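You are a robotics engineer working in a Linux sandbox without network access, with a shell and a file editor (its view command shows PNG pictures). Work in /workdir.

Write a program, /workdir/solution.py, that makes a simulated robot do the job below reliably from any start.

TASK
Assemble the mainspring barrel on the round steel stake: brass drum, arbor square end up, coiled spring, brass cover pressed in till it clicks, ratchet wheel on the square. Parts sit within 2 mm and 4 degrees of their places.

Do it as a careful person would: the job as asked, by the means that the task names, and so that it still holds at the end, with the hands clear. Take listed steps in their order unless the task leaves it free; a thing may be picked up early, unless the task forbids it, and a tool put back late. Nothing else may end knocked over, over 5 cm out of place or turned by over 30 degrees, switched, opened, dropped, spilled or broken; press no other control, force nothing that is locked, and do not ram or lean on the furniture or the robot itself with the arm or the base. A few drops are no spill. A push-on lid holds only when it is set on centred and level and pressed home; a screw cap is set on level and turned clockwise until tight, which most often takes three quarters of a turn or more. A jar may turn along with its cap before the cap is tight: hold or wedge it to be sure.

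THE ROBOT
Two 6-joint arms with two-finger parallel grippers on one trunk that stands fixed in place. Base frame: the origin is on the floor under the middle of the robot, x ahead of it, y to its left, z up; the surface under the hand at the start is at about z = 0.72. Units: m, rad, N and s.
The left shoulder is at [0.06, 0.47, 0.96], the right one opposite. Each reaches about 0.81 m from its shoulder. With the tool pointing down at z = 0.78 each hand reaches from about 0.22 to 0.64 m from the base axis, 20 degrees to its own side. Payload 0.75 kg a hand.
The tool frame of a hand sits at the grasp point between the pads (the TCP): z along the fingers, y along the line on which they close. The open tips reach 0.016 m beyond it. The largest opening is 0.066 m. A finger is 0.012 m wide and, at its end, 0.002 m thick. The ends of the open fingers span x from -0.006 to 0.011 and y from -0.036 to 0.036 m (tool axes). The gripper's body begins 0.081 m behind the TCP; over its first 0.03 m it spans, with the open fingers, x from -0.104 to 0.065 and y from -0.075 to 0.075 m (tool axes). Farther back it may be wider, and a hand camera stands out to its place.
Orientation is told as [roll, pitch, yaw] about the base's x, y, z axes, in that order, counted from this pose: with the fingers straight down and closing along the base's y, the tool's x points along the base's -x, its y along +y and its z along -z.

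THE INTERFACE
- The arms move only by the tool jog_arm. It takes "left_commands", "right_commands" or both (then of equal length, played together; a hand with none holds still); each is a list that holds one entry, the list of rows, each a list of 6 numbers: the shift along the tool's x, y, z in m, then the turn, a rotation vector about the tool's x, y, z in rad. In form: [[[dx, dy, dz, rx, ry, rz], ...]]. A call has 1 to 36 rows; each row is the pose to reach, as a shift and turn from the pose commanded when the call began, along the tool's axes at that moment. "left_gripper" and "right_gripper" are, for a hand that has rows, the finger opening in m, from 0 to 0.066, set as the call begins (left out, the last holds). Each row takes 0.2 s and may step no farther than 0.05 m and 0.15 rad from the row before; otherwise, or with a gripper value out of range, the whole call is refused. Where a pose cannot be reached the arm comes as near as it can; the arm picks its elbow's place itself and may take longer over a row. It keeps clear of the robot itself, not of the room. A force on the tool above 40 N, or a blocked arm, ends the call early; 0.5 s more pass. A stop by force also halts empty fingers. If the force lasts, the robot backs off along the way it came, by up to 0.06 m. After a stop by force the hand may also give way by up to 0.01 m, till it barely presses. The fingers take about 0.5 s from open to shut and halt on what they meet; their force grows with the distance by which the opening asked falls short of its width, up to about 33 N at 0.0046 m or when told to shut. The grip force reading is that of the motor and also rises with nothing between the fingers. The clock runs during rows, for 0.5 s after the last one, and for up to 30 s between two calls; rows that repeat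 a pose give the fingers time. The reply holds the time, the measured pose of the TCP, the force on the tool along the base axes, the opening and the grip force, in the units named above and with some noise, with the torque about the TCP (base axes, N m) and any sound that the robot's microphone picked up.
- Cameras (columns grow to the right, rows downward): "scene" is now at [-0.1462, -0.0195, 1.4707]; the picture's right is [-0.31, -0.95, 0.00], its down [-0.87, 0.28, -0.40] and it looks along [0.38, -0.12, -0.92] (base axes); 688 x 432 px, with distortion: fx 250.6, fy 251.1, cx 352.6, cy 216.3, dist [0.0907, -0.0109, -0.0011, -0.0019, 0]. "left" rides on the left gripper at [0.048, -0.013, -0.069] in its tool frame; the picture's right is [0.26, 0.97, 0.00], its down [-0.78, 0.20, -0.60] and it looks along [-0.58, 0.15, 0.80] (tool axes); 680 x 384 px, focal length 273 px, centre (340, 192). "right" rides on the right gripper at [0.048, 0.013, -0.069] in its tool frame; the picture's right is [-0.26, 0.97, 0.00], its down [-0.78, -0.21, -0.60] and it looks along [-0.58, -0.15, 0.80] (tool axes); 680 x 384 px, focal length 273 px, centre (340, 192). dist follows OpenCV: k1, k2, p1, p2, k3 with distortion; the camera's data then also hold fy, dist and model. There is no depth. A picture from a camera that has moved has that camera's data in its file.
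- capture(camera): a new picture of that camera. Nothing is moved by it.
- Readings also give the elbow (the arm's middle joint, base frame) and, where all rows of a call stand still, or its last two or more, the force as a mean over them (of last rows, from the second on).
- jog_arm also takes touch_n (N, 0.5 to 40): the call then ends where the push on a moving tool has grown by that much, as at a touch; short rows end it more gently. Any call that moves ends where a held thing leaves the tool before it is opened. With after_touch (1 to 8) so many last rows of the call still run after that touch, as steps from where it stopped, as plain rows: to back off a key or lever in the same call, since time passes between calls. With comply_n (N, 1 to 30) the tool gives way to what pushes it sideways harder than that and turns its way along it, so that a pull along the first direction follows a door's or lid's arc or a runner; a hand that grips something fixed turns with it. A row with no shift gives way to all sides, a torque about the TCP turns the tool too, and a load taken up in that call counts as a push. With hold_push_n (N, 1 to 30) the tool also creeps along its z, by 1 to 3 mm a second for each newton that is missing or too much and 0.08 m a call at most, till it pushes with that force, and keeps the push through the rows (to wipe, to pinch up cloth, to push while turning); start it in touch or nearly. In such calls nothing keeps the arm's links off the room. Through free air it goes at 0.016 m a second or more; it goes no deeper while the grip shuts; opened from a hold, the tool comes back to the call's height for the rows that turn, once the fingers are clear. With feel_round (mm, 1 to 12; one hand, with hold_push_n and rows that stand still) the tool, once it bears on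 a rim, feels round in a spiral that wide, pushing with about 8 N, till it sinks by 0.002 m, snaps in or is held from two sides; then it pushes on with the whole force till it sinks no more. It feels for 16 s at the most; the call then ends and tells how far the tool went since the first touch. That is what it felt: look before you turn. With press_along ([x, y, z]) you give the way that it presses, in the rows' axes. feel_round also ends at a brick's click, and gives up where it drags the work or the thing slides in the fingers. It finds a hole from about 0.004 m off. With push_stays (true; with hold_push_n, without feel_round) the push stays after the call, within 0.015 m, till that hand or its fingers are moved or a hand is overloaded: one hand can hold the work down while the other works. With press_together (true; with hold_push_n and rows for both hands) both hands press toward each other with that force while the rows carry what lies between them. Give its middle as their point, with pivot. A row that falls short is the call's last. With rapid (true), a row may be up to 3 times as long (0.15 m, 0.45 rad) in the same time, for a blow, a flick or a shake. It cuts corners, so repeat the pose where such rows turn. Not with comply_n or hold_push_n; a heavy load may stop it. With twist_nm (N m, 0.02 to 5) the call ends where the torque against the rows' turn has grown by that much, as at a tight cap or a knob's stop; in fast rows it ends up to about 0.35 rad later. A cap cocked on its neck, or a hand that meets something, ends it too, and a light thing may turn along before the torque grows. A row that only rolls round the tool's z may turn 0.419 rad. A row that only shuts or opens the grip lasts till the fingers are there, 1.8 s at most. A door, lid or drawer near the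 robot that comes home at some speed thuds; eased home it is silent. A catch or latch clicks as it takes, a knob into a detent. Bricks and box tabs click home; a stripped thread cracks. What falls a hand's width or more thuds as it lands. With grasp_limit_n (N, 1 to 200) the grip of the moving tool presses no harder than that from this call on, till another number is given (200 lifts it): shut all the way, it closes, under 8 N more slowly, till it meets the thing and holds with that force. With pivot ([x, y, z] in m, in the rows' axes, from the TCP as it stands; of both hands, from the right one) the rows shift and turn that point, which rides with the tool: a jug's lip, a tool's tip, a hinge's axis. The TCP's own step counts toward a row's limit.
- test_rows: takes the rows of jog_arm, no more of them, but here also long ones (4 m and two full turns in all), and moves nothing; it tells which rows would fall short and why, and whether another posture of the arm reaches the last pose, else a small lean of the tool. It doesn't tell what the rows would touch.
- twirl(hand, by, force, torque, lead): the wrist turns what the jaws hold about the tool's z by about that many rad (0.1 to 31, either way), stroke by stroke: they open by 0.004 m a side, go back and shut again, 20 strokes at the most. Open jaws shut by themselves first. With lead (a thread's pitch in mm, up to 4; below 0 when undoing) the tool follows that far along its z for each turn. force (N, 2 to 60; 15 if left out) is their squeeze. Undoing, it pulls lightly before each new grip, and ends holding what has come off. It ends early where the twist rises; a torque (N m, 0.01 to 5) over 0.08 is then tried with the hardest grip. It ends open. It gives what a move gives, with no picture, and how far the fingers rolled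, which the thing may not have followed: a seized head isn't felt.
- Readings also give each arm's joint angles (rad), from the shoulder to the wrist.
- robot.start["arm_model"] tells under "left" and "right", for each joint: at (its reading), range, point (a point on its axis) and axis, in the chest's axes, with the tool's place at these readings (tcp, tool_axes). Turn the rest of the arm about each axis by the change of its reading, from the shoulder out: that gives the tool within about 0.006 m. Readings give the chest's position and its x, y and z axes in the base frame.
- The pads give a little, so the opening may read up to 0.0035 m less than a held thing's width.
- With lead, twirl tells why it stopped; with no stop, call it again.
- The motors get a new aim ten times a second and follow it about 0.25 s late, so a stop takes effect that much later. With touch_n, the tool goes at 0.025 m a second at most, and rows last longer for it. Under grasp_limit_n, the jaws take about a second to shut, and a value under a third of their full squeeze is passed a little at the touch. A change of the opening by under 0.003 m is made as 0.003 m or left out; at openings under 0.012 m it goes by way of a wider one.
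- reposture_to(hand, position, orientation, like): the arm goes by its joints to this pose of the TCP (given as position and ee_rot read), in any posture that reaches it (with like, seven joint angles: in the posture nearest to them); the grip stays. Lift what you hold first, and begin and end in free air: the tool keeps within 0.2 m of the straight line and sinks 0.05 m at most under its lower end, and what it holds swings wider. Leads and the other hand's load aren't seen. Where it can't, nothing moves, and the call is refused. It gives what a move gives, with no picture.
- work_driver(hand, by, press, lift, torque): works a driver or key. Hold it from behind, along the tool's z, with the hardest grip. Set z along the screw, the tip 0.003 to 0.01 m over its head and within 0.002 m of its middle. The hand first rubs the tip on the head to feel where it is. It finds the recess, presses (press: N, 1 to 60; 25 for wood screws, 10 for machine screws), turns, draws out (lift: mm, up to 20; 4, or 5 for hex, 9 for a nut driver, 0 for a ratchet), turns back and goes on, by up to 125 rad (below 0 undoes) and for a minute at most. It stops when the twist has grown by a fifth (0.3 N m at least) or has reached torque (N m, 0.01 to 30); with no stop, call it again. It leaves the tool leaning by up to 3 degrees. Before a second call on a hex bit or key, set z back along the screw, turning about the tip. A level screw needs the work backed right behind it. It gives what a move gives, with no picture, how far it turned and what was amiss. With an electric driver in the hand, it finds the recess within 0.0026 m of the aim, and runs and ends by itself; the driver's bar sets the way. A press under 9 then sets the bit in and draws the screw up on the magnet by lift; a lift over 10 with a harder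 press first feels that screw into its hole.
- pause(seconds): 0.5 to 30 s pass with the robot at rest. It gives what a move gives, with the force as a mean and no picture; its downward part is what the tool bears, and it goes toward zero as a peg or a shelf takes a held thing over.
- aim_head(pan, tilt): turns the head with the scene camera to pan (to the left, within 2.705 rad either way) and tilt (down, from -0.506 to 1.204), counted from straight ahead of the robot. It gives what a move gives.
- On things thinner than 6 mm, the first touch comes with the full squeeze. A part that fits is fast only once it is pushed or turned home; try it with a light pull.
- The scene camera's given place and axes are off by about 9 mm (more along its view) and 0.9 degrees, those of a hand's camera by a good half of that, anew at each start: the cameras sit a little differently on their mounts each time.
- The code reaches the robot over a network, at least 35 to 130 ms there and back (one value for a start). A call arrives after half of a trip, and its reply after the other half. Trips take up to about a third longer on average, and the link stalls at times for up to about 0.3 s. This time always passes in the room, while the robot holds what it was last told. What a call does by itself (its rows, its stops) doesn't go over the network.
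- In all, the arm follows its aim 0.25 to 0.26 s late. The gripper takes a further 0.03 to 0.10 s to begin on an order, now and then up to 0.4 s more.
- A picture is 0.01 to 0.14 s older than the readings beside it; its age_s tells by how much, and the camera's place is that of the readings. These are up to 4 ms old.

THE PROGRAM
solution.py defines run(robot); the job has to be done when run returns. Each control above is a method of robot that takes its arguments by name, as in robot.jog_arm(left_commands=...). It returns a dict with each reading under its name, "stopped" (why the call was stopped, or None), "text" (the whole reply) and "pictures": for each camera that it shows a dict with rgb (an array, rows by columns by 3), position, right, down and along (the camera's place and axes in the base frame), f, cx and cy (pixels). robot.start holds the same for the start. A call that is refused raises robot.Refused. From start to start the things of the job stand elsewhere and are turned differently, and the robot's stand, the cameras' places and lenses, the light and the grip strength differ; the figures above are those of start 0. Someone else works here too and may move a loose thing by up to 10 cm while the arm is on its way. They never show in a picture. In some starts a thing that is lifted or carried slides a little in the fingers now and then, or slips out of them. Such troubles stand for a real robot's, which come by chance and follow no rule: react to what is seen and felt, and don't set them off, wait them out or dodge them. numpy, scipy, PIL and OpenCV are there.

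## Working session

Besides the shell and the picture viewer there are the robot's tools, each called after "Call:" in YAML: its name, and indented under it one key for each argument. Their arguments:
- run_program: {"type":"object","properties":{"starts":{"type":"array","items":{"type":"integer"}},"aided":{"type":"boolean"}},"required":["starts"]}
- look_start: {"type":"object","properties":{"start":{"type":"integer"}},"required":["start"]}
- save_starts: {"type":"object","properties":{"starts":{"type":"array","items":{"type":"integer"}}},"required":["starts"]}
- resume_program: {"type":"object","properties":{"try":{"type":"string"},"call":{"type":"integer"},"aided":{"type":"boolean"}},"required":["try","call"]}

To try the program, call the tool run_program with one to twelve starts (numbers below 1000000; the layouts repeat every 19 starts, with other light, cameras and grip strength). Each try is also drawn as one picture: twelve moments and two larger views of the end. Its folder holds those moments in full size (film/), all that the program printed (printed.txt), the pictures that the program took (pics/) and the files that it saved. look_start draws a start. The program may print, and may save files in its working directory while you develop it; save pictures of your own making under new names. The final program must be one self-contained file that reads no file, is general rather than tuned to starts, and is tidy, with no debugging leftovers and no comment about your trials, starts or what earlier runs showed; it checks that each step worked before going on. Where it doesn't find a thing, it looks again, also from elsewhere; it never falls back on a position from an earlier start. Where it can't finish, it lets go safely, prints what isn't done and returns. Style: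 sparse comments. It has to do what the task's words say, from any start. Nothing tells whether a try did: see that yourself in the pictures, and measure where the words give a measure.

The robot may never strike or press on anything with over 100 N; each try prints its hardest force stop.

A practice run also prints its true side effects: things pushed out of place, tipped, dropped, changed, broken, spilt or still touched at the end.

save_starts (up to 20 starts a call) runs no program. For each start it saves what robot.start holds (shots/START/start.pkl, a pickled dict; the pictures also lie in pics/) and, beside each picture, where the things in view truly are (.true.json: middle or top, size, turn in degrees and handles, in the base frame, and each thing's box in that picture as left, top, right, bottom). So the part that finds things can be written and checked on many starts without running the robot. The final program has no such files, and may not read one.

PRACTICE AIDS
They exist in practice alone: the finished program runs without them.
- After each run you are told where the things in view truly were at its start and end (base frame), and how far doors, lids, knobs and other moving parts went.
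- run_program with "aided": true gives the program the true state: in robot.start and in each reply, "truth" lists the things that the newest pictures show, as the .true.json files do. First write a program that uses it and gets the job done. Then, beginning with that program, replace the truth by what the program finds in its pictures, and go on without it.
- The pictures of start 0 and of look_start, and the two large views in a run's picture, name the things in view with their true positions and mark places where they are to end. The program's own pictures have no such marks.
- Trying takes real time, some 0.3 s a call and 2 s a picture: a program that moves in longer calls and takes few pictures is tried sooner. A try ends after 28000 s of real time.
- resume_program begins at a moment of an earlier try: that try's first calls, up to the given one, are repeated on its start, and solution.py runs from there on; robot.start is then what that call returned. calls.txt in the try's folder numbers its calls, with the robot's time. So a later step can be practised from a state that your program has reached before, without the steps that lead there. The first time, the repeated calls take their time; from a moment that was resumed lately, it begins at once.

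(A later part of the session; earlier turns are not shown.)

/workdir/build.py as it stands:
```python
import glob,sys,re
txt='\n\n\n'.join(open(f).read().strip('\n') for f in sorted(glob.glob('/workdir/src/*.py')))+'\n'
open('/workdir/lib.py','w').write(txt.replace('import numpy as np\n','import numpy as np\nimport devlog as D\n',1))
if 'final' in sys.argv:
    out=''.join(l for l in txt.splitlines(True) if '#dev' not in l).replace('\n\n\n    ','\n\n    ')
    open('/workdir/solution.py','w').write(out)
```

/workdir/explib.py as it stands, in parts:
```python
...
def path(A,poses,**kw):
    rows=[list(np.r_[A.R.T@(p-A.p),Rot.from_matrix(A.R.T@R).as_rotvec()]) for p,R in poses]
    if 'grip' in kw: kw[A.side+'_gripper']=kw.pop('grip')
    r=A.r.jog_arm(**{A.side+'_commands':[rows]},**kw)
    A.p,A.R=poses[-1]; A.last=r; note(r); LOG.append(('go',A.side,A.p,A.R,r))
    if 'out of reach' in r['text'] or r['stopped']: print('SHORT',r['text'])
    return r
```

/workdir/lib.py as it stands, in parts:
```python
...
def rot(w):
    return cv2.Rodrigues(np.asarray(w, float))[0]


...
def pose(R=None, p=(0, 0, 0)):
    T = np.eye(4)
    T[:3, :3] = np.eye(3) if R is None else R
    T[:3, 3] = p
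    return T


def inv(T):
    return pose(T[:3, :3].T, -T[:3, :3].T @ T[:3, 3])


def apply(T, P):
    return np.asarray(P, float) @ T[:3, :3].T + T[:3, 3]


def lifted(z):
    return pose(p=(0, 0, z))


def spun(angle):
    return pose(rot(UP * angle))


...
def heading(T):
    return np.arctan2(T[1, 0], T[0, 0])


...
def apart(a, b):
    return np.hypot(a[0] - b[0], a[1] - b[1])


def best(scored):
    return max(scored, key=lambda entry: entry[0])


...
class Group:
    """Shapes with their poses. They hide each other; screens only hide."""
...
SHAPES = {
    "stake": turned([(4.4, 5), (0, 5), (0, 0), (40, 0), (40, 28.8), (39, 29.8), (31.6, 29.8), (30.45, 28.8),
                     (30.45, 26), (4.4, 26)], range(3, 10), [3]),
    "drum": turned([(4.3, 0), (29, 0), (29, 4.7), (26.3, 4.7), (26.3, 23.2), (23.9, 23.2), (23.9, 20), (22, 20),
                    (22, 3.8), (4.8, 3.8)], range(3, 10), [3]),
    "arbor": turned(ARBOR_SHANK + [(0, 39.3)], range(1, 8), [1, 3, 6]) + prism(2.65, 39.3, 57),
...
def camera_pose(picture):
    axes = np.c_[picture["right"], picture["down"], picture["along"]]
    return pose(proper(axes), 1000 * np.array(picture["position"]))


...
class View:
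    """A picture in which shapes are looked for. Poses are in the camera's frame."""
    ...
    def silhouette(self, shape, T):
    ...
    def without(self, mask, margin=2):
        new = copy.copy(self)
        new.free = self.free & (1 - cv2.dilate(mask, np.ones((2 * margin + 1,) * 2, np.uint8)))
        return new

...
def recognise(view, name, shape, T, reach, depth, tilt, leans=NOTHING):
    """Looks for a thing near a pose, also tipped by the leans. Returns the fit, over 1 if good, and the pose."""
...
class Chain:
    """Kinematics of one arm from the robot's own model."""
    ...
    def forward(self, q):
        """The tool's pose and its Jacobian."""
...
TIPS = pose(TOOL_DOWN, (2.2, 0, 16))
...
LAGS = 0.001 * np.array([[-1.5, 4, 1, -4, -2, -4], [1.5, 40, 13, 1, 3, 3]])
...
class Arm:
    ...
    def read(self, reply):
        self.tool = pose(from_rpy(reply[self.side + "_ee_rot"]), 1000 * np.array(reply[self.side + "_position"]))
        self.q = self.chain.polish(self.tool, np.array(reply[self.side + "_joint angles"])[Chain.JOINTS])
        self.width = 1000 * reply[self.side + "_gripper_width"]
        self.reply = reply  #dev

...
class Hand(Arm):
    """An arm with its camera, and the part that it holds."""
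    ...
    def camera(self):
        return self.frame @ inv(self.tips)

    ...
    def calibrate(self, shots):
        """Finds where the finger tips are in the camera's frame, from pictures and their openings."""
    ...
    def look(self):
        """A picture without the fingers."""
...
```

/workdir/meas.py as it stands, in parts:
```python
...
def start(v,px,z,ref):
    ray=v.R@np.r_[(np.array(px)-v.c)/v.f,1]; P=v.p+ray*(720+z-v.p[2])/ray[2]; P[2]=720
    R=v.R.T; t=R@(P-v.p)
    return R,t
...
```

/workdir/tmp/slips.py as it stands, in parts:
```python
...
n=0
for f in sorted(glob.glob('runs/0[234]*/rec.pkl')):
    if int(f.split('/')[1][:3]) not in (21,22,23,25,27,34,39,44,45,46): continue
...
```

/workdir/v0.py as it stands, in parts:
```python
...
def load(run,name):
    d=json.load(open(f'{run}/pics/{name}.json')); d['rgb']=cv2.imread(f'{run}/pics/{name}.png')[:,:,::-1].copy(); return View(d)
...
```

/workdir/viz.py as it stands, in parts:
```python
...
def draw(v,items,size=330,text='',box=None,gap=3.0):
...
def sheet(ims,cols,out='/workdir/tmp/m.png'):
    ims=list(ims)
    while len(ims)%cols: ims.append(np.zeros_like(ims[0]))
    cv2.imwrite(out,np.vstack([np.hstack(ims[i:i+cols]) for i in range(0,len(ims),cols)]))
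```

View /workdir/tmp/s.png

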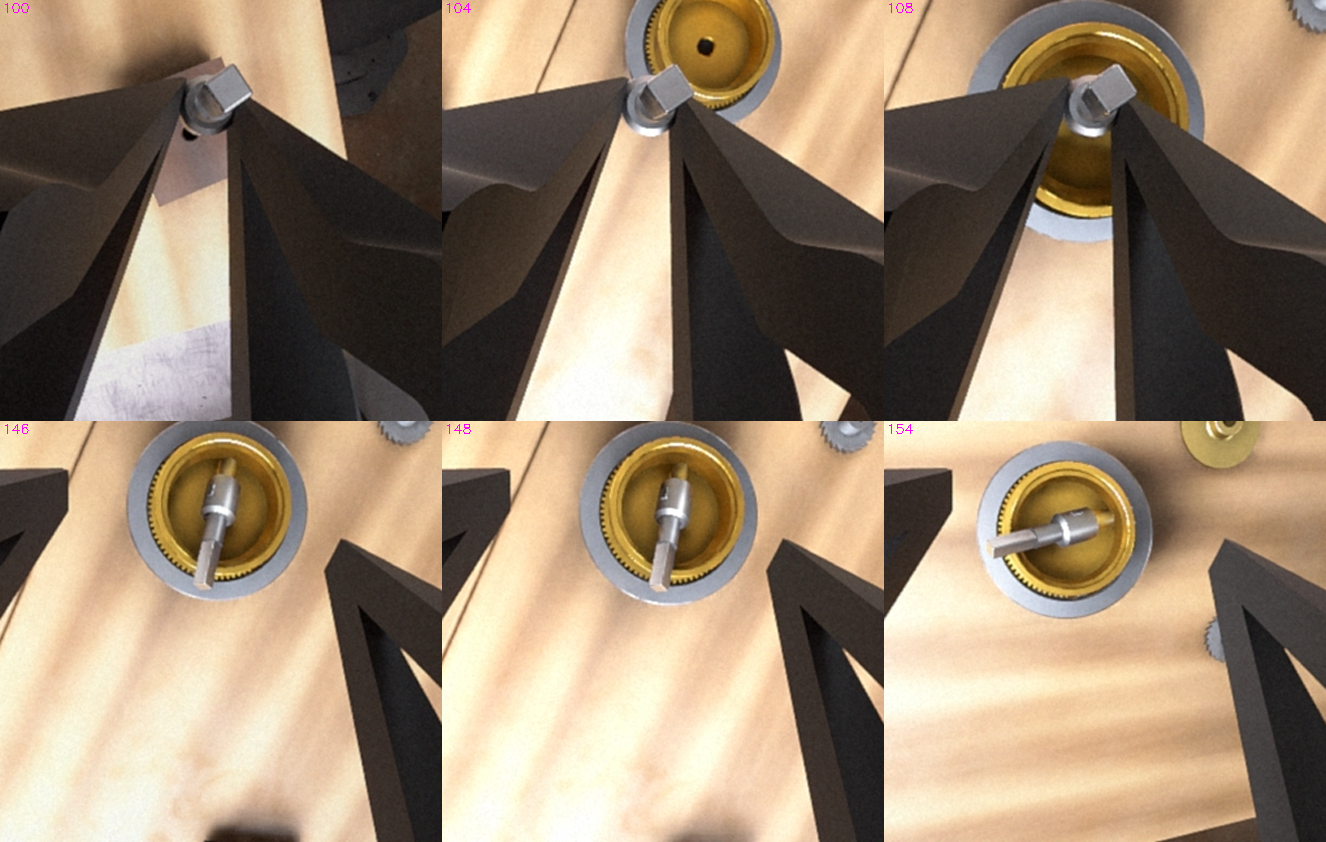

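```bash
cd /workdir; sed -i '/hand.picture()  #dev/d' src/h_job.py; python3 build.py; cp tmp/sol_dev.py solution.py; python3 -c "import solution; print('ok')"
```

```text
ok
```

Call:
run_program:
  starts: [200,193]
  aided: true

```text
start 200: the program ran to its end; ended at 1152 s after 710 calls; force stops 0; side effects: none; picture: runs/049_start200/film.png
truly, at the start (base frame, m): toothed barrel drum middle [0.499, 0.107, 0.731], turned 75.0 degrees; barrel arbor middle [0.412, 0.192, 0.758], turned -80.0 degrees; coiled mainspring middle [0.48, -0.199, 0.727], turned 126.0 degrees; ratchet wheel middle [0.452, -0.096, 0.726], turned -6.0 degrees; barrel cover middle [0.573, -0.094, 0.725], turned 116.0 degrees; arbor block middle [0.412, 0.192, 0.731], turned -80.0 degrees; round steel stake middle [0.52, 0.0, 0.735], turned -90.0 degrees; socket switch middle [0.678, -0.016, 0.751], turned to -12.0 degrees (shut -12.0, open 12.0); solder reel middle [0.645, 0.105, 0.732], turned 90.0 degrees
truly, at the end (base frame, m): toothed barrel drum middle [0.52, 0.001, 0.757], turned -178.0 degrees; barrel arbor middle [0.52, 0.001, 0.766], turned -155.0 degrees; ratchet wheel middle [0.519, 0.001, 0.783], turned -65.0 degrees; barrel cover middle [0.52, 0.001, 0.772], turned -70.0 degrees; tub lid middle [0.638, -0.725, 0.756], turned 90.0 degrees; black screw tub middle [0.638, -0.725, 0.739], turned 90.0 degrees; arbor block middle [0.411, 0.191, 0.731], turned -80.0 degrees
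truly, parts that move: socket switch turns from -12 (shut) to 12 (open) degrees: -12 at the start, -12 to -12 on the way, -12 at the end; red power button slides from 0 (shut) to 3 (open) mm: -0 at the start, -0 to -0 on the way, -0 at the end; lighter button slides from 0 (shut) to 4 (open) mm: -0 at the start, -0 to -0 on the way, -0 at the end; meter dial turns from 0 (shut) to -100 (open) degrees: -0 at the start, -0 to -0 on the way, -0 at the end
Trying again, because the left arm stopped short: stopped in row 6 (left hand): the held thing left the tool; the commanded pose is now the measured one.
Trying again, because the fingers did not get to the spring.
Trying again, because the fingers did not get to the spring.
Trying again, because the fingers did not get to the spring.
Trying again, because the right arm stopped short: stopped in row 7 (right hand): the held thing left the tool; the commanded pose is now the measured one.
Trying again, because the cover was not found.
Trying again, because the left arm stopped short: stopped in row 7 (left hand): the held thing left the tool; the commanded pose is now the measured one.
Trying again, because the cover lies another way up.
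Trying again, because the fingers did not get to the cover.
Trying again, because the fingers did not get to the cover.
Trying again, because the fingers did not get to the cover.
Trying again, because the cover was not found.
The barrel is assembled.

start 193: the program ran to its end; ended at 560 s after 386 calls; force stops 0; side effects: none; picture: runs/049_start193/film.png
truly, at the start (base frame, m): toothed barrel drum middle [0.292, 0.165, 0.731], turned 74.0 degrees; barrel arbor middle [0.341, 0.284, 0.758], turned -65.0 degrees; coiled mainspring middle [0.337, -0.02, 0.727], turned 67.0 degrees; ratchet wheel middle [0.455, -0.07, 0.726], turned 89.0 degrees; barrel cover middle [0.461, -0.194, 0.725], turned 161.0 degrees; round steel stake middle [0.42, 0.1, 0.735], turned -90.0 degrees; arbor block middle [0.341, 0.284, 0.731], turned -65.0 degrees; solder reel middle [0.545, 0.205, 0.732], turned 90.0 degrees; socket switch middle [0.578, 0.084, 0.751], turned to -12.0 degrees (shut -12.0, open 12.0); steel parts tray middle [0.56, 0.325, 0.729], turned 92.0 degrees; lighter button middle [0.687, -0.062, 0.725], slid to -0.0 (shut 0.0, open 0.004)
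truly, at the end (base frame, m): toothed barrel drum middle [0.42, 0.1, 0.757], turned 66.0 degrees; barrel arbor middle [0.42, 0.1, 0.766], turned -78.0 degrees; ratchet wheel middle [0.421, 0.099, 0.783], turned 102.0 degrees; barrel cover middle [0.42, 0.1, 0.772], turned -151.0 degrees; tub lid middle [0.538, -0.625, 0.756], turned 90.0 degrees; black screw tub middle [0.538, -0.625, 0.739], turned 90.0 degrees; arbor block middle [0.341, 0.283, 0.731], turned -65.0 degrees; steel parts tray middle [0.56, 0.325, 0.729], turned 92.0 degrees; solder reel middle [0.545, 0.205, 0.732], turned 90.0 degrees
truly, parts that move: socket switch turns from -12 (shut) to 12 (open) degrees: -12 at the start, -12 to -12 on the way, -12 at the end; lighter button slides from 0 (shut) to 4 (open) mm: -0 at the start, -0 to -0 on the way, -0 at the end; red power button slides from 0 (shut) to 3 (open) mm: -0 at the start, -0 to -0 on the way, -0 at the end
Trying again, because the spring has slid to the very tips of the fingers.
Trying again, because the ratchet has slid to the very tips of the fingers.
The barrel is assembled.
```

```bash
cd /workdir; sed -n '/===== arbor/,/===== cover/p' runs/049_start200/log.txt | grep -v "opened" | cut -c1-165 | head -150
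```

```text
 83 ===== arbor
 84 yaw left 4.06 cost 0.11 [0.9 0.8 1.6 -0.6 1.1 -1.0]
 86 refind arbor 1.94 False d [11.0 1.3 3.7] sag [-0.8 -2.3 2.4] at [416.2 188.0 733.7]
 87 yaw left 4.06 cost -1.00 [0.9 0.8 1.6 -0.7 1.1 -0.9]
 89 refind arbor 2.00 False d [-0.1 -0.4 -0.1] sag [-0.8 -2.3 2.4] at [416.1 187.6 733.5]
 91 refind arbor 2.02 False d [0.2 -0.8 -0.3] sag [-0.8 -2.3 2.4] at [416.3 186.8 733.2]
 91   trim [-0.6 1.1 4.9] lag [0.8 3.6 15.5 0.6 0.4 2.7]
 92   sink [1.0 -1.9 4.7] lag [1.4 5.1 12.7 -0.5 -3.5 2.3]
 93   sink [0.5 -0.5 0.2] lag [1.1 7.8 10.1 4.4 -2.3 3.6]
 93 grasp miss [0.1 0.7 0.2]
 95 gripped 12.40 [2.3 0.6 23.2] 33.30
 98 held arbor 1.49 [1.7 1.4 23.3] tilt [-31.7 3.0] spin 131.31 w 12.40
 99 yaw left 3.01 cost -0.71 [0.9 1.0 1.0 -0.5 0.7 -2.1]
101 held arbor 1.35 [1.6 1.5 23.1] tilt [-31.5 2.5] spin 130.34 w 12.40
101 refind stake 1.32 False d [-0.0 0.9 -1.3] sag [0.5 -0.2 3.4] at [521.5 -2.7 720.5]
101   seat drum 1.67 [0.1 -0.1 26.0] tilt [-0.0 -0.0] spin 112.94 (array([521.,   0., 757.]), 0, -176.0)
104 held arbor 1.51 [1.7 1.5 22.4] tilt [-31.5 2.3] spin 130.05 w 12.40
104 refind stake 1.46 False d [-2.0 -0.6 -0.1] sag [0.8 -0.3 3.5] at [519.4 -3.3 720.3]
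104   trim [0.6 2.8 3.3] lag [0.7 8.4 0.1 9.4 9.7 -9.2]
105   trim [0.9 2.7 1.0] lag [-3.2 9.1 9.4 -0.5 -2.3 3.8]
106   trim [-1.3 0.8 0.1] lag [-1.1 9.9 10.6 0.5 8.0 2.2]
107   trim [0.0 -0.4 0.1] lag [1.3 12.1 7.3 3.6 6.5 -4.5]
108   trim [1.6 -0.3 2.0] lag [-0.2 53.3 6.0 1.3 -2.1 0.7]
109   trim [1.3 0.4 2.0] lag [-3.1 52.4 7.4 -0.2 -6.5 0.5]
110   trim end [-0.4 0.2 1.9]
111   sink [0.9 -1.1 9.3] lag [-2.9 5.6 7.0 10.1 -2.1 -10.0]
112   sink [0.0 0.6 3.2] lag [-1.1 9.0 8.5 3.0 -2.4 -3.8]
113   sink [0.2 -0.4 0.7] lag [-1.5 8.2 7.4 3.9 2.7 -3.4]
113 down [0.2 -0.4 22.4] lag [-1.5 8.2 7.4 3.9 2.7 -3.4] [-2.5, 1.4, 1.2]
114   sink [0.1 -0.6 6.4] lag [-1.1 8.5 7.4 5.4 1.1 -2.7]
115   sink [0.5 -0.6 5.1] lag [-0.6 3.5 10.8 1.5 1.1 0.8]
116   sink [0.8 -0.7 5.1] lag [1.9 0.7 10.8 1.2 6.8 -1.0]
117   sink [0.8 -0.9 5.3] lag [2.1 1.1 9.3 1.6 7.9 -8.8]
118   sink [0.9 -0.8 5.3] lag [2.7 2.4 5.5 -0.2 11.1 -2.6]
118 end [0.9 -0.8 18.0] lag [2.7 2.4 5.5 -0.2 11.1 -2.6] [-4.2, 3.4, 8.5]
124 refind stake 1.39 False d [-0.7 2.5 -0.5] sag [-0.1 -2.1 3.0] at [518.7 -0.8 719.8]
124   seat drum 1.93 [0.1 0.1 26.2] tilt [-0.0 -0.0] spin 112.93 (array([520.,   1., 757.]), 0, -177.0)
124   seat arbor 1.89 [-0.3 0.5 17.7] tilt [0.3 -1.1] spin -57.76 (array([520.,   1., 766.]), 0, -148.0)
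124 ===== spring
127 yaw right 1.31 cost 0.15 [0.7 1.1 0.9 -0.3 1.5 -0.6]
129 refind spring 1.52 False d [1.6 0.0 2.0] sag [0.0 0.0 0.0] at [478.9 -204.1 722.0]
130 yaw right 1.31 cost -0.98 [0.7 1.1 0.9 -0.3 1.5 -0.6]
132 refind spring 1.66 False d [2.4 0.6 -0.2] sag [0.0 0.0 0.0] at [481.3 -203.4 721.7]
134 refind spring 1.49 False d [0.6 0.3 0.2] sag [0.0 -0.0 0.0] at [481.9 -203.1 722.0]
134   trim [-1.9 2.6 -1.9] lag [3.3 31.2 -13.5 15.4 12.4 -7.7]
135   trim [-0.6 -1.3 -5.4] lag [2.8 55.9 1.4 11.3 -3.7 -6.1]
136   trim [1.8 0.8 -5.1] lag [2.6 71.0 -7.7 12.4 4.8 -6.3]
137   trim [0.5 -0.2 -3.7] lag [2.2 69.3 -9.8 13.7 -0.5 -4.6]
138   trim [0.7 -0.1 -3.4] lag [2.5 71.8 -10.5 12.9 -0.3 -2.7]
139   trim [1.0 0.0 -1.1] lag [2.1 75.2 -17.7 13.4 9.5 -4.9]
140   trim end [0.7 -0.3 -0.6]
141   sink [-5.6 -1.0 -7.0] lag [-2.2 24.3 -15.4 13.6 11.4 -8.1]
141 grasp miss [-2.4 5.1 -7.0]
143 refind spring 1.45 False d [0.5 0.5 -1.8] sag [0.0 -0.1 0.0] at [482.3 -202.7 720.1]
143   trim [-4.0 1.7 -4.5] lag [4.8 77.6 -21.6 15.8 8.4 -7.3]
144   trim [-1.6 -0.4 -5.1] lag [4.6 61.2 -12.6 14.0 2.6 -4.2]
145   trim [1.4 1.2 -3.2] lag [3.8 73.6 -28.9 12.9 15.4 -8.1]
146   trim [-1.6 -1.8 -2.1] lag [3.1 64.9 -22.4 12.3 2.3 -6.6]
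147   trim [-0.9 -1.1 -2.7] lag [2.8 72.8 -22.1 13.3 9.1 -6.8]
148   trim [-0.7 -1.0 -2.6] lag [3.5 76.2 -20.6 11.5 8.1 -6.9]
149   trim end [0.0 -0.4 -0.5]
150   sink [-3.2 1.1 -5.1] lag [-1.8 14.8 0.3 13.5 -4.9 -2.3]
150 grasp miss [0.3 3.4 -5.1]
152 refind spring 1.48 False d [0.0 -0.3 -0.4] sag [0.0 -0.1 0.0] at [482.4 -202.9 719.7]
152   trim [-1.7 2.7 -1.5] lag [3.5 66.4 -1.6 14.1 -2.3 -7.1]
153   trim [0.5 2.0 0.8] lag [5.8 59.9 -11.9 12.1 5.3 -2.2]
154   trim [-0.7 1.0 1.1] lag [4.3 59.2 -10.0 13.2 -4.4 -0.7]
155   sink [-4.4 0.7 -4.8] lag [-0.4 17.7 -6.3 12.5 3.0 -3.8]
155 grasp miss [-0.4 4.5 -4.8]
155 TROUBLE Trouble('the fingers did not get to the spring')
158 yaw right 5.11 cost 0.23 [0.4 0.8 1.4 0.6 1.0 1.2]
160 refind spring 1.88 False d [-4.1 2.5 1.8] sag [0.0 -0.0 0.0] at [478.2 -200.4 721.5]
161 yaw right 5.11 cost -1.00 [0.4 0.8 1.4 0.6 1.0 1.2]
163 refind spring 1.79 False d [4.0 -0.5 0.2] sag [0.0 0.0 0.0] at [482.2 -201.0 721.7]
165 refind spring 1.73 False d [0.5 -0.1 0.1] sag [0.1 0.1 0.0] at [482.8 -201.1 721.8]
165   trim [-3.0 2.8 -1.9] lag [7.4 23.3 8.3 13.2 -0.8 -0.3]
166   trim [-0.3 1.6 -2.1] lag [8.0 60.1 5.0 8.0 3.5 2.1]
167   trim [1.8 1.8 -0.8] lag [7.1 62.5 0.6 7.0 3.0 0.6]
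168   trim [0.3 0.5 -0.3] lag [7.2 63.3 0.1 3.7 -5.1 1.3]
169   trim [0.5 0.6 0.3] lag [5.8 67.1 0.1 8.3 -3.8 -4.1]
170   sink [-2.2 1.7 -5.4] lag [0.6 20.2 1.9 10.3 -4.1 -4.9]
170 grasp miss [-2.4 -1.4 -5.4]
172 refind spring 1.68 False d [-0.0 0.2 -0.2] sag [0.1 0.1 0.1] at [482.7 -200.9 721.6]
172   trim [-4.1 0.7 -3.5] lag [4.6 68.7 -6.0 12.8 -1.0 -6.4]
173   trim [-0.5 0.2 -4.8] lag [5.3 63.7 -1.6 11.1 -2.7 -6.8]
174   trim [-1.2 -0.4 -4.0] lag [4.7 69.7 -3.6 7.5 5.5 -4.2]
175   trim [1.7 -0.5 -1.6] lag [4.3 67.1 -3.1 4.5 2.5 1.3]
176   trim [1.6 -0.3 -1.3] lag [4.7 58.2 -1.7 5.1 -9.5 1.4]
177   trim [1.1 -0.2 -1.1] lag [4.5 63.0 -2.2 6.3 -8.0 2.4]
178   trim end [0.6 0.5 -0.7]
179   sink [-3.1 -1.1 -5.4] lag [3.5 19.8 -0.8 9.1 -4.7 -1.1]
179 grasp miss [-0.2 -3.3 -5.4]
181 refind spring 1.71 False d [-0.1 -0.1 0.2] sag [0.1 0.1 0.1] at [482.7 -201.0 721.8]
181   trim [-1.4 -0.2 -1.8] lag [2.1 68.2 2.8 5.5 2.7 0.9]
182   trim [-0.7 0.6 -1.0] lag [2.4 62.0 0.9 8.0 10.8 -3.8]
183   trim [2.0 1.0 0.0] lag [2.7 62.7 -1.9 5.8 4.2 0.6]
184   trim [1.3 0.9 0.4] lag [4.6 62.8 -2.6 6.3 -8.0 1.0]
185   trim [0.9 0.6 0.7] lag [5.0 62.3 -2.2 7.6 -6.4 1.2]
186   sink [-3.6 -0.2 -6.1] lag [-2.9 22.9 -1.6 9.1 6.1 -2.4]
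186 grasp miss [-1.2 -3.4 -6.1]
186 TROUBLE Trouble('the fingers did not get to the spring')
189 yaw right 2.36 cost 0.21 [0.8 0.8 1.5 -0.6 0.9 -1.2]
192 refind spring 1.34 False d [-3.4 -7.5 -3.0] sag [0.1 -0.1 0.0] at [479.3 -208.5 718.8]
193 yaw right 2.36 cost -0.99 [0.7 0.8 1.5 -0.6 0.9 -1.2]
195 refind spring 1.61 False d [3.0 0.3 0.3] sag [0.0 -0.1 0.0] at [482.3 -208.1 719.0]
197 refind spring 1.58 False d [0.2 0.5 -0.3] sag [0.0 -0.1 0.0] at [482.5 -207.6 718.7]
197   trim [-1.9 1.0 -1.3] lag [3.7 24.2 1.2 20.8 1.3 -9.7]
198   trim [0.8 0.7 -1.1] lag [2.5 63.4 -0.6 21.4 -0.3 -15.9]
199   trim [1.3 0.8 0.4] lag [2.7 65.1 -3.6 21.3 -1.9 -13.0]
200   trim [0.9 1.7 1.2] lag [-1.1 63.6 -1.6 14.5 -10.0 -3.2]
201   trim [0.9 1.8 1.5] lag [-1.0 63.1 -1.8 14.8 -12.5 -3.6]
202   trim [0.2 1.3 1.9] lag [0.0 62.9 -2.5 15.0 -9.5 -3.2]
203   sink [-4.2 -2.4 -6.2] lag [0.1 24.7 -1.8 18.2 5.0 -7.0]
203 grasp miss [1.2 4.7 -6.2]
205 refind spring 1.60 False d [0.2 -0.1 -0.3] sag [0.0 -0.1 0.0] at [482.7 -207.7 718.4]
205   trim [-2.9 -0.1 -1.2] lag [0.2 64.5 -3.0 16.8 -5.1 -6.8]
206   trim [-1.4 1.5 -1.3] lag [7.9 64.5 -2.2 15.6 3.6 -0.6]
207   trim [0.4 3.2 -0.2] lag [7.6 67.0 -4.2 15.5 -3.0 -1.1]
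208   trim [0.5 1.1 0.9] lag [5.4 64.8 -3.6 16.0 -5.4 -1.6]
209   sink [-5.5 -0.0 -5.5] lag [-0.1 20.7 -4.1 26.1 0.9 -15.1]
209 grasp miss [3.8 3.9 -5.5]
211 refind spring 1.55 False d [-0.1 0.3 -0.0] sag [0.0 -0.1 0.0] at [482.6 -207.4 718.4]
211   trim [-0.8 3.1 1.0] lag [6.0 65.8 2.9 17.8 -6.4 -5.4]
212   trim [0.3 2.2 1.4] lag [5.2 65.5 1.9 17.9 -6.6 -8.6]
213   trim [0.8 1.9 1.9] lag [3.8 64.7 1.4 18.2 -11.0 -8.5]
214   trim [1.1 0.5 3.1] lag [3.3 63.8 -0.1 15.2 -7.1 -2.0]
215   sink [-5.0 -0.8 -4.8] lag [1.0 26.6 -3.7 17.9 0.4 -2.1]
215 grasp miss [3.0 4.0 -4.8]
215 TROUBLE Trouble('the fingers did not get to the spring')
218 yaw right 1.70 cost 0.09 [0.7 1.0 1.1 -0.4 1.3 -0.8]
220 refind spring 1.43 False d [-4.3 2.0 3.6] sag [0.0 -0.1 0.0] at [478.4 -205.5 722.0]
221 yaw right 1.70 cost -0.99 [0.7 1.0 1.1 -0.4 1.3 -0.8]
223 refind spring 1.72 False d [2.8 0.5 -2.3] sag [0.0 -0.1 0.0] at [481.2 -205.0 719.7]
225 refind spring 1.64 False d [0.4 0.6 0.4] sag [-0.0 -0.2 -0.0] at [481.6 -204.3 720.1]
225   trim [-3.5 -0.5 -0.9] lag [4.9 21.8 10.0 16.9 -8.2 -2.5]
226   trim [2.7 4.7 5.6] lag [6.3 57.0 11.6 17.2 -7.3 2.7]
227   trim [0.5 0.9 7.3] lag [4.7 58.2 7.6 17.3 -5.0 -0.4]
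228   sink [-1.4 2.4 3.2] lag [0.8 24.2 2.0 13.6 -1.6 -1.3]
229   sink [-2.3 1.2 -4.5] lag [6.3 23.2 2.4 14.5 -4.6 -1.6]
229 grasp miss [1.5 2.1 -4.5]
231 refind spring 1.60 False d [-0.2 -0.5 0.7] sag [-0.0 -0.2 -0.0] at [481.3 -204.8 720.8]
231   trim [-0.7 0.8 0.3] lag [3.8 74.4 -3.7 13.0 -3.2 -4.0]
232   sink [-1.9 -1.4 -4.4] lag [2.0 23.5 -2.9 14.2 0.3 -3.5]
232 grasp miss [-1.1 2.1 -4.4]
234 refind spring 1.61 False d [-0.3 -0.0 0.2] sag [-0.0 -0.2 -0.0] at [481.0 -204.9 721.1]
234   trim [0.9 1.6 3.2] lag [-2.9 71.1 -11.6 13.1 -5.2 -4.6]
235   trim [-1.2 0.4 4.5] lag [-1.7 66.4 -5.2 13.6 -6.8 -3.1]
236   sink [-3.2 -0.9 -2.0] lag [5.4 29.3 -8.5 12.7 5.8 -3.8]
236 grasp miss [-0.5 3.3 -2.0]
238 gripped 40.90 [-2.5 -0.2 9.2] 32.80
```

```bash
cd /workdir; cat > tmp/lagdata.py <<'EOF'
import sys,glob,pickle,numpy as np,os
sys.path.insert(0,'/workdir')
from lib import *
out=[]
for f in sorted(glob.glob('runs/0[234]*/rec.pkl')):
    if int(f.split('/')[1][:3]) not in (27,34,39,44,45,46,49): continue
    R=pickle.load(open(f,'rb'))
    sinks=set()
    for l in open(f.replace('rec.pkl','log.txt')):
        w=l.split()
        if len(w)>1 and w[1] in('sink','press'): sinks.add(int(w[0]))
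    ch={s:Chain(R['start'],s) for s in ('left','right')}
    rows=[]
    for side,call,q0,a0,aims,q1 in R['extra']:
        if R['log'][call-1][2].get('stopped'): continue
        rows.append((side,call,call in sinks,q0,a0,aims,q1,R['log'][call-1][2][side+'_gripper_width']))
    out.append((f.split('/')[1],ch,rows))
pickle.dump(out,open('tmp/lagdata.pkl','wb'))
print(len(out))
EOF
python3 tmp/lagdata.py; cat > tmp/lag1.py <<'EOF'
import sys,pickle,numpy as np
sys.path.insert(0,'/workdir')
from lib import *
np.set_printoptions(precision=1,suppress=True,linewidth=200)
D=pickle.load(open('tmp/lagdata.pkl','rb'))
S=[]
for run,ch,rows in D:
    for side in ch:
        c=ch[side]; E=[[[] for j in range(6)] for d in range(2)]
        for s,call,sink,q0,a0,aims,q1,w in rows:
            if s!=side or sink or len(aims)<4: continue
            T=c.forward(q1)[0]
            if T[2,3]<790: continue
            reach=apart(apply(T,c.wrist_in_tool),c.shoulder)
            L=LAGS+np.outer([2e-5,6.8e-5],np.eye(6)[1])*(reach-450)
            P=np.vstack([a0,aims]); last=P[-1]-P[max(0,len(P)-5)]
            for j in range(6):
                if abs(q1[j]-q0[j])>0.03 and abs(last[j])>0.005 and last[j]*(q1[j]-q0[j])>0:
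                    d=int(last[j]<0); E[d][j].append(1000*(q1[j]-aims[-1][j]-L[d,j]))
        if min(len(E[d][1]) for d in range(2))>=2:
            S.append((run,side,np.array([[np.median(e) if e else np.nan for e in Ed] for Ed in E]),np.array([[np.std(e) if len(e)>3 else np.nan for e in Ed] for Ed in E])))
M=np.array([s[2] for s in S]); print(len(M))
for p in (0,5,50,95,100): print(p,np.nanpercentile(M,p,axis=0).ravel())
print('within sd',np.nanmedian([s[3] for s in S],axis=0).ravel())
for s in sorted(S,key=lambda s:-abs(s[2][:,1]).max())[:10]: print(s[0],s[1],s[2].ravel())
ok=~np.isnan(M).any((1,2))
print('corr dirs',[round(np.corrcoef(M[ok,0,j],M[ok,1,j])[0,1],2) for j in range(6)])
EOF
python3 tmp/lag1.py
```

```text
74
123
0 [ -6.   -9.6 -12.5  -5.5  -8.2  -2.9  -0.8  -0.9 -33.7  -2.9  -6.1  -6.1]
5 [-2.4 -2.3 -5.6 -2.2 -4.9 -1.6  0.3  0.6 -4.4 -0.1 -3.  -2.4]
50 [-1.   1.1 -2.2  2.  -1.5  0.7  1.6  3.7  0.7  3.3  0.5  0.5]
95 [0.5 4.8 1.  4.9 1.1 3.7 3.1 7.7 5.8 6.6 3.8 2.2]
100 [ 1.7 26.   4.6  8.3  3.6 13.   5.7 25.8 12.2 17.1  6.7  4.1]
within sd [1.2 3.5 4.1 3.1 4.4 3.  1.5 3.9 6.8 3.  4.1 3.3]
044_start156 right [ -5.   26.  -12.5   4.8   1.5  -0.5   1.4  25.8 -33.7   8.3   3.9  -4.7]
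044_start151 right [ -6.   15.9  -3.6   7.2  -1.1  -0.3   1.4   7.7 -22.   16.7   1.4  -6.1]
046_start184 right [-2.6 10.8  0.7  3.6 -4.8  1.5  1.7 12.3 -9.3  9.1  1.  -0.3]
044_start155 right [-2.4  7.8 -3.5  0.1 -2.2  0.8  0.5 10.9 -1.6  2.4  2.7  2.5]
046_start175 right [ 1.5 -9.6  4.6 -0.1 -7.3 -2.   1.8 -0.9 10.4  3.6 -6.1  1.8]
039_start139 left [ 1.7  3.4 -2.1  8.3  2.  -0.9  3.7  8.2 -1.4  8.8  3.8 -3.4]
039_start141 right [-1.   5.8 -4.  -5.5  0.8 13.   4.2  8.1  nan  4.   5.8  4.1]
034_start99 right [ -1.    1.7  -1.9   1.9   0.8   3.7   0.6   8.1 -11.6   5.8   0.8  -2.6]
044_start157 left [-1.9 -1.1 -6.   2.2  0.2 -1.1  1.2  7.6 -1.4  3.7  2.1 -2.5]
044_start158 right [-3.  -2.3 -2.1 -2.8 -0.4  0.3  2.9  7.2  7.6  0.5 -0.8  1.7]
corr dirs [np.float64(0.18), np.float64(0.7), np.float64(0.39), np.float64(0.59), np.float64(0.3), np.float64(0.11)]
```

```bash
cd /workdir; python3 - <<'EOF'
import pickle,numpy as np
np.set_printoptions(precision=1,suppress=True,linewidth=200)
for run in ('049_start200','044_start156','046_start184'):
    L=pickle.load(open(f'runs/{run}/rec.pkl','rb'))['log']
    i=[k for k,x in enumerate(L) if x[2].get('stopped')][0]
    print(run,i,L[i][2]['stopped'])
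    for k in (14,i-2,i-1,i,i+1,i+2,i+8):
        r=L[k][2]
        if 'right_position' in r: print(k,L[k][0],1000*np.array(r['right_position']),1000*np.array(r['right_joint angles']))
EOF
```

```text
049_start200 36 stopped in row 6 (left hand): the held thing left the tool; the commanded pose is now the measured one
34 jog_arm [ 405.8 -519.  1014.5] [-120.  173.    0. 1532.  -37. 1733. -122.]
35 jog_arm [ 405.8 -519.  1014.5] [-120.  173.    0. 1532.  -37. 1733. -122.]
36 jog_arm [ 405.8 -519.  1014.5] [-120.  173.    0. 1532.  -37. 1733. -122.]
37 jog_arm [ 405.8 -519.  1014.5] [-120.  173.    0. 1532.  -37. 1733. -122.]
38 reposture_to [ 405.8 -519.  1014.5] [-120.  173.    0. 1532.  -37. 1733. -122.]
044_start156 38 stopped in row 7 (left hand): the held thing left the tool; the commanded pose is now the measured one
36 jog_arm [ 407.3 -520.  1016.1] [-120.  175.    0. 1524.  -38. 1737. -120.]
37 jog_arm [ 407.3 -520.  1016.1] [-120.  175.    0. 1524.  -38. 1737. -120.]
38 jog_arm [ 407.3 -520.  1016.1] [-120.  175.    0. 1524.  -38. 1737. -120.]
39 jog_arm [ 407.3 -520.  1016.1] [-120.  175.    0. 1524.  -38. 1737. -120.]
40 reposture_to [ 407.3 -520.  1016.1] [-120.  175.    0. 1524.  -38. 1737. -120.]
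46 jog_arm [ 407.3 -520.  1016.1] [-120.  175.    0. 1524.  -38. 1737. -120.]
046_start184 34 stopped in row 5 (left hand): the held thing left the tool; the commanded pose is now the measured one
32 jog_arm [ 404.6 -520.  1017.6] [-124.  162.    0. 1534.  -37. 1733. -122.]
33 jog_arm [ 404.6 -520.  1017.7] [-124.  161.    0. 1534.  -37. 1733. -122.]
34 jog_arm [ 404.5 -520.  1018.3] [-124.  161.    0. 1534.  -37. 1733. -122.]
35 jog_arm [ 404.4 -520.  1018.2] [-124.  161.    0. 1534.  -37. 1733. -122.]
36 reposture_to [ 404.4 -520.  1018.2] [-124.  161.    0. 1534.  -37. 1733. -122.]
```

```bash
cd /workdir; cat > tmp/sol_peek.py <<'EOF'
def run(robot):
    s=robot.start
    print({k:v for k,v in s.items() if k.startswith('left_')})
    r=robot.capture(camera='left')
    for t in r.get('truth',[]):
        if t['name'] in ('barrel arbor','toothed barrel drum','round steel stake','barrel cover'): print(t['name'],t['centre'],t['tilt'],t['yaw'],t.get('foot_top_z'))
EOF
cp tmp/sol_peek.py solution.py
```

```text
(no output)
```

Call:
resume_program:
  try: "048_start200"
  call: 96
  aided: true

```text
start 200: the program ran to its end; ended at 135 s after 1 calls; force stops 0; side effects: wb arbor is still touched; picture: runs/050_start200/film.png
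truly, at the start (base frame, m): toothed barrel drum middle [0.499, 0.107, 0.731], turned 75.0 degrees; barrel arbor middle [0.412, 0.192, 0.758], turned -80.0 degrees; coiled mainspring middle [0.48, -0.199, 0.727], turned 126.0 degrees; ratchet wheel middle [0.452, -0.096, 0.726], turned -6.0 degrees; barrel cover middle [0.573, -0.094, 0.725], turned 116.0 degrees; arbor block middle [0.412, 0.192, 0.731], turned -80.0 degrees; round steel stake middle [0.52, 0.0, 0.735], turned -90.0 degrees; socket switch middle [0.678, -0.016, 0.751], turned to -12.0 degrees (shut -12.0, open 12.0); solder reel middle [0.645, 0.105, 0.732], turned 90.0 degrees
truly, at the end (base frame, m): toothed barrel drum middle [0.521, -0.001, 0.757], turned 113.0 degrees; barrel arbor middle [0.524, -0.004, 0.778], turned -30.0 degrees; coiled mainspring middle [0.48, -0.199, 0.727], turned 126.0 degrees; ratchet wheel middle [0.452, -0.096, 0.726], turned -6.0 degrees; barrel cover middle [0.573, -0.094, 0.725], turned 116.0 degrees; round steel stake middle [0.52, 0.0, 0.735], turned -90.0 degrees; socket switch middle [0.678, -0.016, 0.751], turned to -12.0 degrees (shut -12.0, open 12.0); arbor block middle [0.413, 0.192, 0.731], turned -80.0 degrees; steel parts tray middle [0.66, 0.225, 0.729], turned 92.0 degrees; orange lighter middle [0.823, -0.164, 0.725], turned -174.0 degrees; tub lid middle [0.638, -0.725, 0.756], turned 90.0 degrees; black screw tub middle [0.638, -0.725, 0.739], turned 90.0 degrees
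truly, parts that move: socket switch turns from -12 (shut) to 12 (open) degrees: -12 at the start, -12 to -12 on the way, -12 at the end; lighter button slides from 0 (shut) to 4 (open) mm: -0 at the start, -0 to -0 on the way, -0 at the end
{'left_position': [0.5174, 0.0028, 0.7797], 'left_ee_rot': [-0.032, 0.503, 1.707], 'left_contact_force': [-2.5, 0.5, 4.8], 'left_wrist_torque': [-0.13, -0.04, 0.05], 'left_gripper_width': 0.0124, 'left_finger_force': 32.4, 'left_joint angles': [0.705, 1.066, 0.0, 0.838, 0.401, 0.867, 2.215], 'left_elbow': [0.282, 0.2812, 1.0529]}
toothed barrel drum [0.521, -0.001, 0.757] 0 113.0 [0.746, 0.769]
barrel arbor [0.524, -0.004, 0.778] 1 -30.0 [0.749, 0.807]
barrel cover [0.573, -0.094, 0.725] 0 116.0 [0.72, 0.731]
round steel stake [0.52, 0.0, 0.735] 0 -90.0 [0.72, 0.75]
```

Call:
resume_program:
  try: "048_start200"
  call: 108
  aided: true

```text
start 200: the program ran to its end; ended at 170 s after 1 calls; force stops 0; side effects: wb arbor is still touched; picture: runs/051_start200/film.png
truly, at the start (base frame, m): toothed barrel drum middle [0.499, 0.107, 0.731], turned 75.0 degrees; barrel arbor middle [0.412, 0.192, 0.758], turned -80.0 degrees; coiled mainspring middle [0.48, -0.199, 0.727], turned 126.0 degrees; ratchet wheel middle [0.452, -0.096, 0.726], turned -6.0 degrees; barrel cover middle [0.573, -0.094, 0.725], turned 116.0 degrees; arbor block middle [0.412, 0.192, 0.731], turned -80.0 degrees; round steel stake middle [0.52, 0.0, 0.735], turned -90.0 degrees; socket switch middle [0.678, -0.016, 0.751], turned to -12.0 degrees (shut -12.0, open 12.0); solder reel middle [0.645, 0.105, 0.732], turned 90.0 degrees
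truly, at the end (base frame, m): toothed barrel drum middle [0.521, -0.001, 0.757], turned 113.0 degrees; barrel arbor middle [0.525, 0.003, 0.774], turned -26.0 degrees; coiled mainspring middle [0.48, -0.199, 0.727], turned 126.0 degrees; ratchet wheel middle [0.452, -0.096, 0.726], turned -6.0 degrees; barrel cover middle [0.573, -0.094, 0.725], turned 116.0 degrees; round steel stake middle [0.52, 0.0, 0.735], turned -90.0 degrees; socket switch middle [0.678, -0.016, 0.751], turned to -12.0 degrees (shut -12.0, open 12.0); arbor block middle [0.413, 0.192, 0.731], turned -80.0 degrees; steel parts tray middle [0.66, 0.225, 0.729], turned 92.0 degrees; soldering iron rest middle [0.77, 0.13, 0.736], turned 90.0 degrees; orange lighter middle [0.823, -0.164, 0.725], turned -174.0 degrees; tub lid middle [0.638, -0.725, 0.756], turned 90.0 degrees; black screw tub middle [0.638, -0.725, 0.739], turned 90.0 degrees
truly, parts that move: socket switch turns from -12 (shut) to 12 (open) degrees: -12 at the start, -12 to -12 on the way, -12 at the end
{'left_position': [0.52, 0.0075, 0.7737], 'left_ee_rot': [-0.025, 0.491, 1.714], 'left_contact_force': [4.7, -2.5, 7.1], 'left_wrist_torque': [-0.09, -0.06, 0.02], 'left_gripper_width': 0.0123, 'left_finger_force': 32.4, 'left_joint angles': [0.698, 1.082, 0.0, 0.824, 0.394, 0.881, 2.218], 'left_elbow': [0.284, 0.2822, 1.0479]}
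toothed barrel drum [0.521, -0.001, 0.757] 0 113.0 [0.746, 0.769]
barrel arbor [0.525, 0.003, 0.774] 35 -26.0 [0.745, 0.803]
barrel cover [0.573, -0.094, 0.725] 0 116.0 [0.72, 0.731]
round steel stake [0.52, 0.0, 0.735] 0 -90.0 [0.72, 0.75]
```

Call:
resume_program:
  try: "048_start200"
  call: 115
  aided: true

```text
start 200: the program ran to its end; ended at 185 s after 1 calls; force stops 0; side effects: wb arbor is still touched; wb drum is still touched; picture: runs/052_start200/film.png
truly, at the start (base frame, m): toothed barrel drum middle [0.499, 0.107, 0.731], turned 75.0 degrees; barrel arbor middle [0.412, 0.192, 0.758], turned -80.0 degrees; coiled mainspring middle [0.48, -0.199, 0.727], turned 126.0 degrees; ratchet wheel middle [0.452, -0.096, 0.726], turned -6.0 degrees; barrel cover middle [0.573, -0.094, 0.725], turned 116.0 degrees; arbor block middle [0.412, 0.192, 0.731], turned -80.0 degrees; round steel stake middle [0.52, 0.0, 0.735], turned -90.0 degrees; socket switch middle [0.678, -0.016, 0.751], turned to -12.0 degrees (shut -12.0, open 12.0); solder reel middle [0.645, 0.105, 0.732], turned 90.0 degrees
truly, at the end (base frame, m): toothed barrel drum middle [0.522, -0.003, 0.757], turned 113.0 degrees; barrel arbor middle [0.523, 0.001, 0.768], turned -16.0 degrees; coiled mainspring middle [0.48, -0.199, 0.727], turned 126.0 degrees; ratchet wheel middle [0.452, -0.096, 0.726], turned -6.0 degrees; barrel cover middle [0.573, -0.094, 0.725], turned 116.0 degrees; round steel stake middle [0.522, -0.002, 0.735], turned -90.0 degrees; socket switch middle [0.678, -0.016, 0.751], turned to -12.0 degrees (shut -12.0, open 12.0); arbor block middle [0.413, 0.192, 0.731], turned -80.0 degrees; steel parts tray middle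 [0.66, 0.225, 0.729], turned 92.0 degrees; soldering iron rest middle [0.77, 0.13, 0.736], turned 90.0 degrees; orange lighter middle [0.823, -0.164, 0.725], turned -174.0 degrees; tub lid middle [0.638, -0.725, 0.756], turned 90.0 degrees; black screw tub middle [0.638, -0.725, 0.739], turned 90.0 degrees
truly, parts that move: socket switch turns from -12 (shut) to 12 (open) degrees: -12 at the start, -12 to -12 on the way, -12 at the end
{'left_position': [0.5175, 0.0041, 0.7674], 'left_ee_rot': [-0.03, 0.501, 1.705], 'left_contact_force': [-10.5, 8.9, 7.0], 'left_wrist_torque': [0.05, -0.14, 0.08], 'left_gripper_width': 0.0123, 'left_finger_force': 32.4, 'left_joint angles': [0.703, 1.087, 0.0, 0.838, 0.41, 0.852, 2.199], 'left_elbow': [0.284, 0.2802, 1.0469]}
toothed barrel drum [0.522, -0.003, 0.757] 0 113.0 [0.746, 0.769]
barrel arbor [0.523, 0.001, 0.768] 57 -16.0 [0.744, 0.791]
barrel cover [0.573, -0.094, 0.725] 0 116.0 [0.72, 0.731]
round steel stake [0.522, -0.002, 0.735] 0 -90.0 [0.72, 0.75]
```

```bash
cd /workdir; cat runs/048_start200/pics/108_left.json | head -c 600; echo; cat > tmp/v200.py <<'EOF'
import sys,json,pickle,cv2,numpy as np
sys.path.insert(0,'/workdir')
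from lib import *
from viz import draw,sheet
np.set_printoptions(precision=2,suppress=True,linewidth=200)
R=pickle.load(open('runs/049_start200/rec.pkl','rb'))
class F: pass
r=F(); r.start=R['start']
h=Hand(r,'left')
def pic(n,run='048_start200'):
    j=json.load(open(f'runs/{run}/pics/{n:03d}_left.json')); p=dict(r.start['pictures']['left']); 
    for k in ('position','right','down','along'): p[k]=j[k]
    p['rgb']=cv2.imread(f'runs/{run}/pics/{n:03d}_left.png')[...,::-1]; return p
h.calibrate([(View(pic(0)),66),(View(pic(5)),40),(View(pic(7)),66)])
h.cargo='arbor'; h.width=12.4
h.held=inv(pose(rot([0,.55,0]),(2.3,0.6,23.2)))
ims=[]
for n in (100,104,108):
    p=pic(n); h.picture=lambda:View(p)
    h.tool=camera_pose(p)@h.nominal@inv(TIPS)
    view=h.look()
    res=[]
    for k in range(6):
        T0=h.tips@h.held@spun(k*np.pi/12)
        res.append(recognise(view,'arbor',SHAPES['arbor'],T0,4,4,0.04))
    for fit,T in sorted(res,key=lambda x:-x[0])[:3]:
        H=inv(h.tips)@T
        print(n,'fit %.2f'%fit,inv(H)[:3,3],'tilt',np.degrees(np.arcsin(H[:2,2])),'foot',H[:3,3],'spin %.0f'%np.degrees(heading(H)))
    fit,T=best(res); h.held=inv(h.tips)@T
    items=[(SHAPES['arbor'],T)]
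    if n>100:
        G=Group([(SHAPES['stake'],np.eye(4)),(SHAPES['drum'],lifted(26))])
        v2=view.without(view.silhouette(SHAPES['arbor'],T))
        fit,S=recognise(v2,'stake',G,inv(h.camera)@pose(p=(521,-3,720)),45,10,0.07)
        print('  stake',fit,(h.camera@S)[:3,3],'arbor foot in stake',(inv(S)@T)[:3,3],'tilt',np.degrees((inv(S)@T)[:2,2]))
        items.append((G,S))
    ims.append(draw(view,items,420,str(n)))
sheet(ims,3,'tmp/s.png')
EOF
python3 tmp/v200.py
```

```text
{"position": [0.5294, -0.0031, 0.8709], "right": [-0.9247, -0.3681, 0.0972], "down": [-0.3527, 0.9246, 0.1441], "along": [-0.1429, 0.099, -0.9848], "f": 272.6, "cx": 340.0, "cy": 192.0, "age_s": 0.036}
100 fit 1.34 [-0.3   0.49 24.27] tilt [-32.14   0.75] foot [ 13.39  -0.42 -20.25] spin 53
100 fit 1.33 [-0.31  0.5  24.11] tilt [-32.12   0.71] foot [ 13.3   -0.4  -20.11] spin 52
100 fit 1.33 [-0.49 -0.31 24.29] tilt [-32.12   0.78] foot [ 13.4   -0.43 -20.27] spin -47
104 fit 1.36 [ 0.58  0.46 22.98] tilt [-32.03   0.02] foot [ 12.82  -0.05 -19.09] spin 134
104 fit 1.35 [ 0.58  0.47 22.99] tilt [-32.04   0.01] foot [ 12.83  -0.04 -19.09] spin 134
104 fit 1.35 [ 0.58  0.46 22.99] tilt [-32.03   0.03] foot [ 12.83  -0.05 -19.1 ] spin 134
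  stake 1.4291498341033968 [515.68   5.72 711.74] arbor foot in stake [22.08 47.15 94.85] tilt [0.34 0.1 ]
108 fit 1.35 [ 0.61  0.47 22.33] tilt [-31.98  -0.19] foot [ 12.48   0.03 -18.53] spin 135
108 fit 1.35 [ 0.61  0.47 22.33] tilt [-31.98  -0.19] foot [ 12.48   0.04 -18.53] spin 135
108 fit 1.35 [ 0.61  0.47 22.33] tilt [-31.98  -0.19] foot [ 12.48   0.03 -18.53] spin 135
  stake 1.4364835793626858 [516.55   1.35 714.26] arbor foot in stake [ 3.57 -2.03 37.38] tilt [-0.02  0.59]
```

Call:
resume_program:
  try: "048_start200"
  call: 88
  aided: true

```text
start 200: the program ran to its end; ended at 126 s after 1 calls; force stops 0; side effects: wb arbor is still touched; wb arbor does not stay where it was left; picture: runs/053_start200/film.png
truly, at the start (base frame, m): toothed barrel drum middle [0.499, 0.107, 0.731], turned 75.0 degrees; barrel arbor middle [0.412, 0.192, 0.758], turned -80.0 degrees; coiled mainspring middle [0.48, -0.199, 0.727], turned 126.0 degrees; ratchet wheel middle [0.452, -0.096, 0.726], turned -6.0 degrees; barrel cover middle [0.573, -0.094, 0.725], turned 116.0 degrees; arbor block middle [0.412, 0.192, 0.731], turned -80.0 degrees; round steel stake middle [0.52, 0.0, 0.735], turned -90.0 degrees; socket switch middle [0.678, -0.016, 0.751], turned to -12.0 degrees (shut -12.0, open 12.0); solder reel middle [0.645, 0.105, 0.732], turned 90.0 degrees
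truly, at the end (base frame, m): toothed barrel drum middle [0.521, -0.001, 0.757], turned 113.0 degrees; barrel arbor middle [0.525, -0.003, 0.785], turned -30.0 degrees; coiled mainspring middle [0.48, -0.199, 0.727], turned 126.0 degrees; ratchet wheel middle [0.452, -0.096, 0.726], turned -6.0 degrees; barrel cover middle [0.573, -0.094, 0.725], turned 116.0 degrees; round steel stake middle [0.52, 0.0, 0.735], turned -90.0 degrees; socket switch middle [0.678, -0.016, 0.751], turned to -12.0 degrees (shut -12.0, open 12.0); solder reel middle [0.645, 0.105, 0.732], turned 90.0 degrees; arbor block middle [0.413, 0.192, 0.731], turned -80.0 degrees; steel parts tray middle [0.66, 0.225, 0.729], turned 92.0 degrees; orange lighter middle [0.823, -0.164, 0.725], turned -174.0 degrees; tub lid middle [0.638, -0.725, 0.756], turned 90.0 degrees; black screw tub middle [0.638, -0.725, 0.739], turned 90.0 degrees
truly, parts that move: socket switch turns from -12 (shut) to 12 (open) degrees: -12 at the start, -12 to -12 on the way, -12 at the end; lighter button slides from 0 (shut) to 4 (open) mm: -0 at the start, -0 to -0 on the way, -0 at the end
{'left_position': [0.5185, 0.004, 0.787], 'left_ee_rot': [-0.032, 0.503, 1.709], 'left_contact_force': [2.3, -2.6, 1.5], 'left_wrist_torque': [0.15, 0.09, -0.04], 'left_gripper_width': 0.0124, 'left_finger_force': 32.4, 'left_joint angles': [0.702, 1.054, 0.0, 0.836, 0.398, 0.881, 2.22], 'left_elbow': [0.282, 0.2822, 1.0559]}
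toothed barrel drum [0.521, -0.001, 0.757] 0 113.0 [0.746, 0.769]
barrel arbor [0.525, -0.003, 0.785] 1 -30.0 [0.757, 0.814]
barrel cover [0.573, -0.094, 0.725] 0 116.0 [0.72, 0.731]
round steel stake [0.52, 0.0, 0.735] 0 -90.0 [0.72, 0.75]
```

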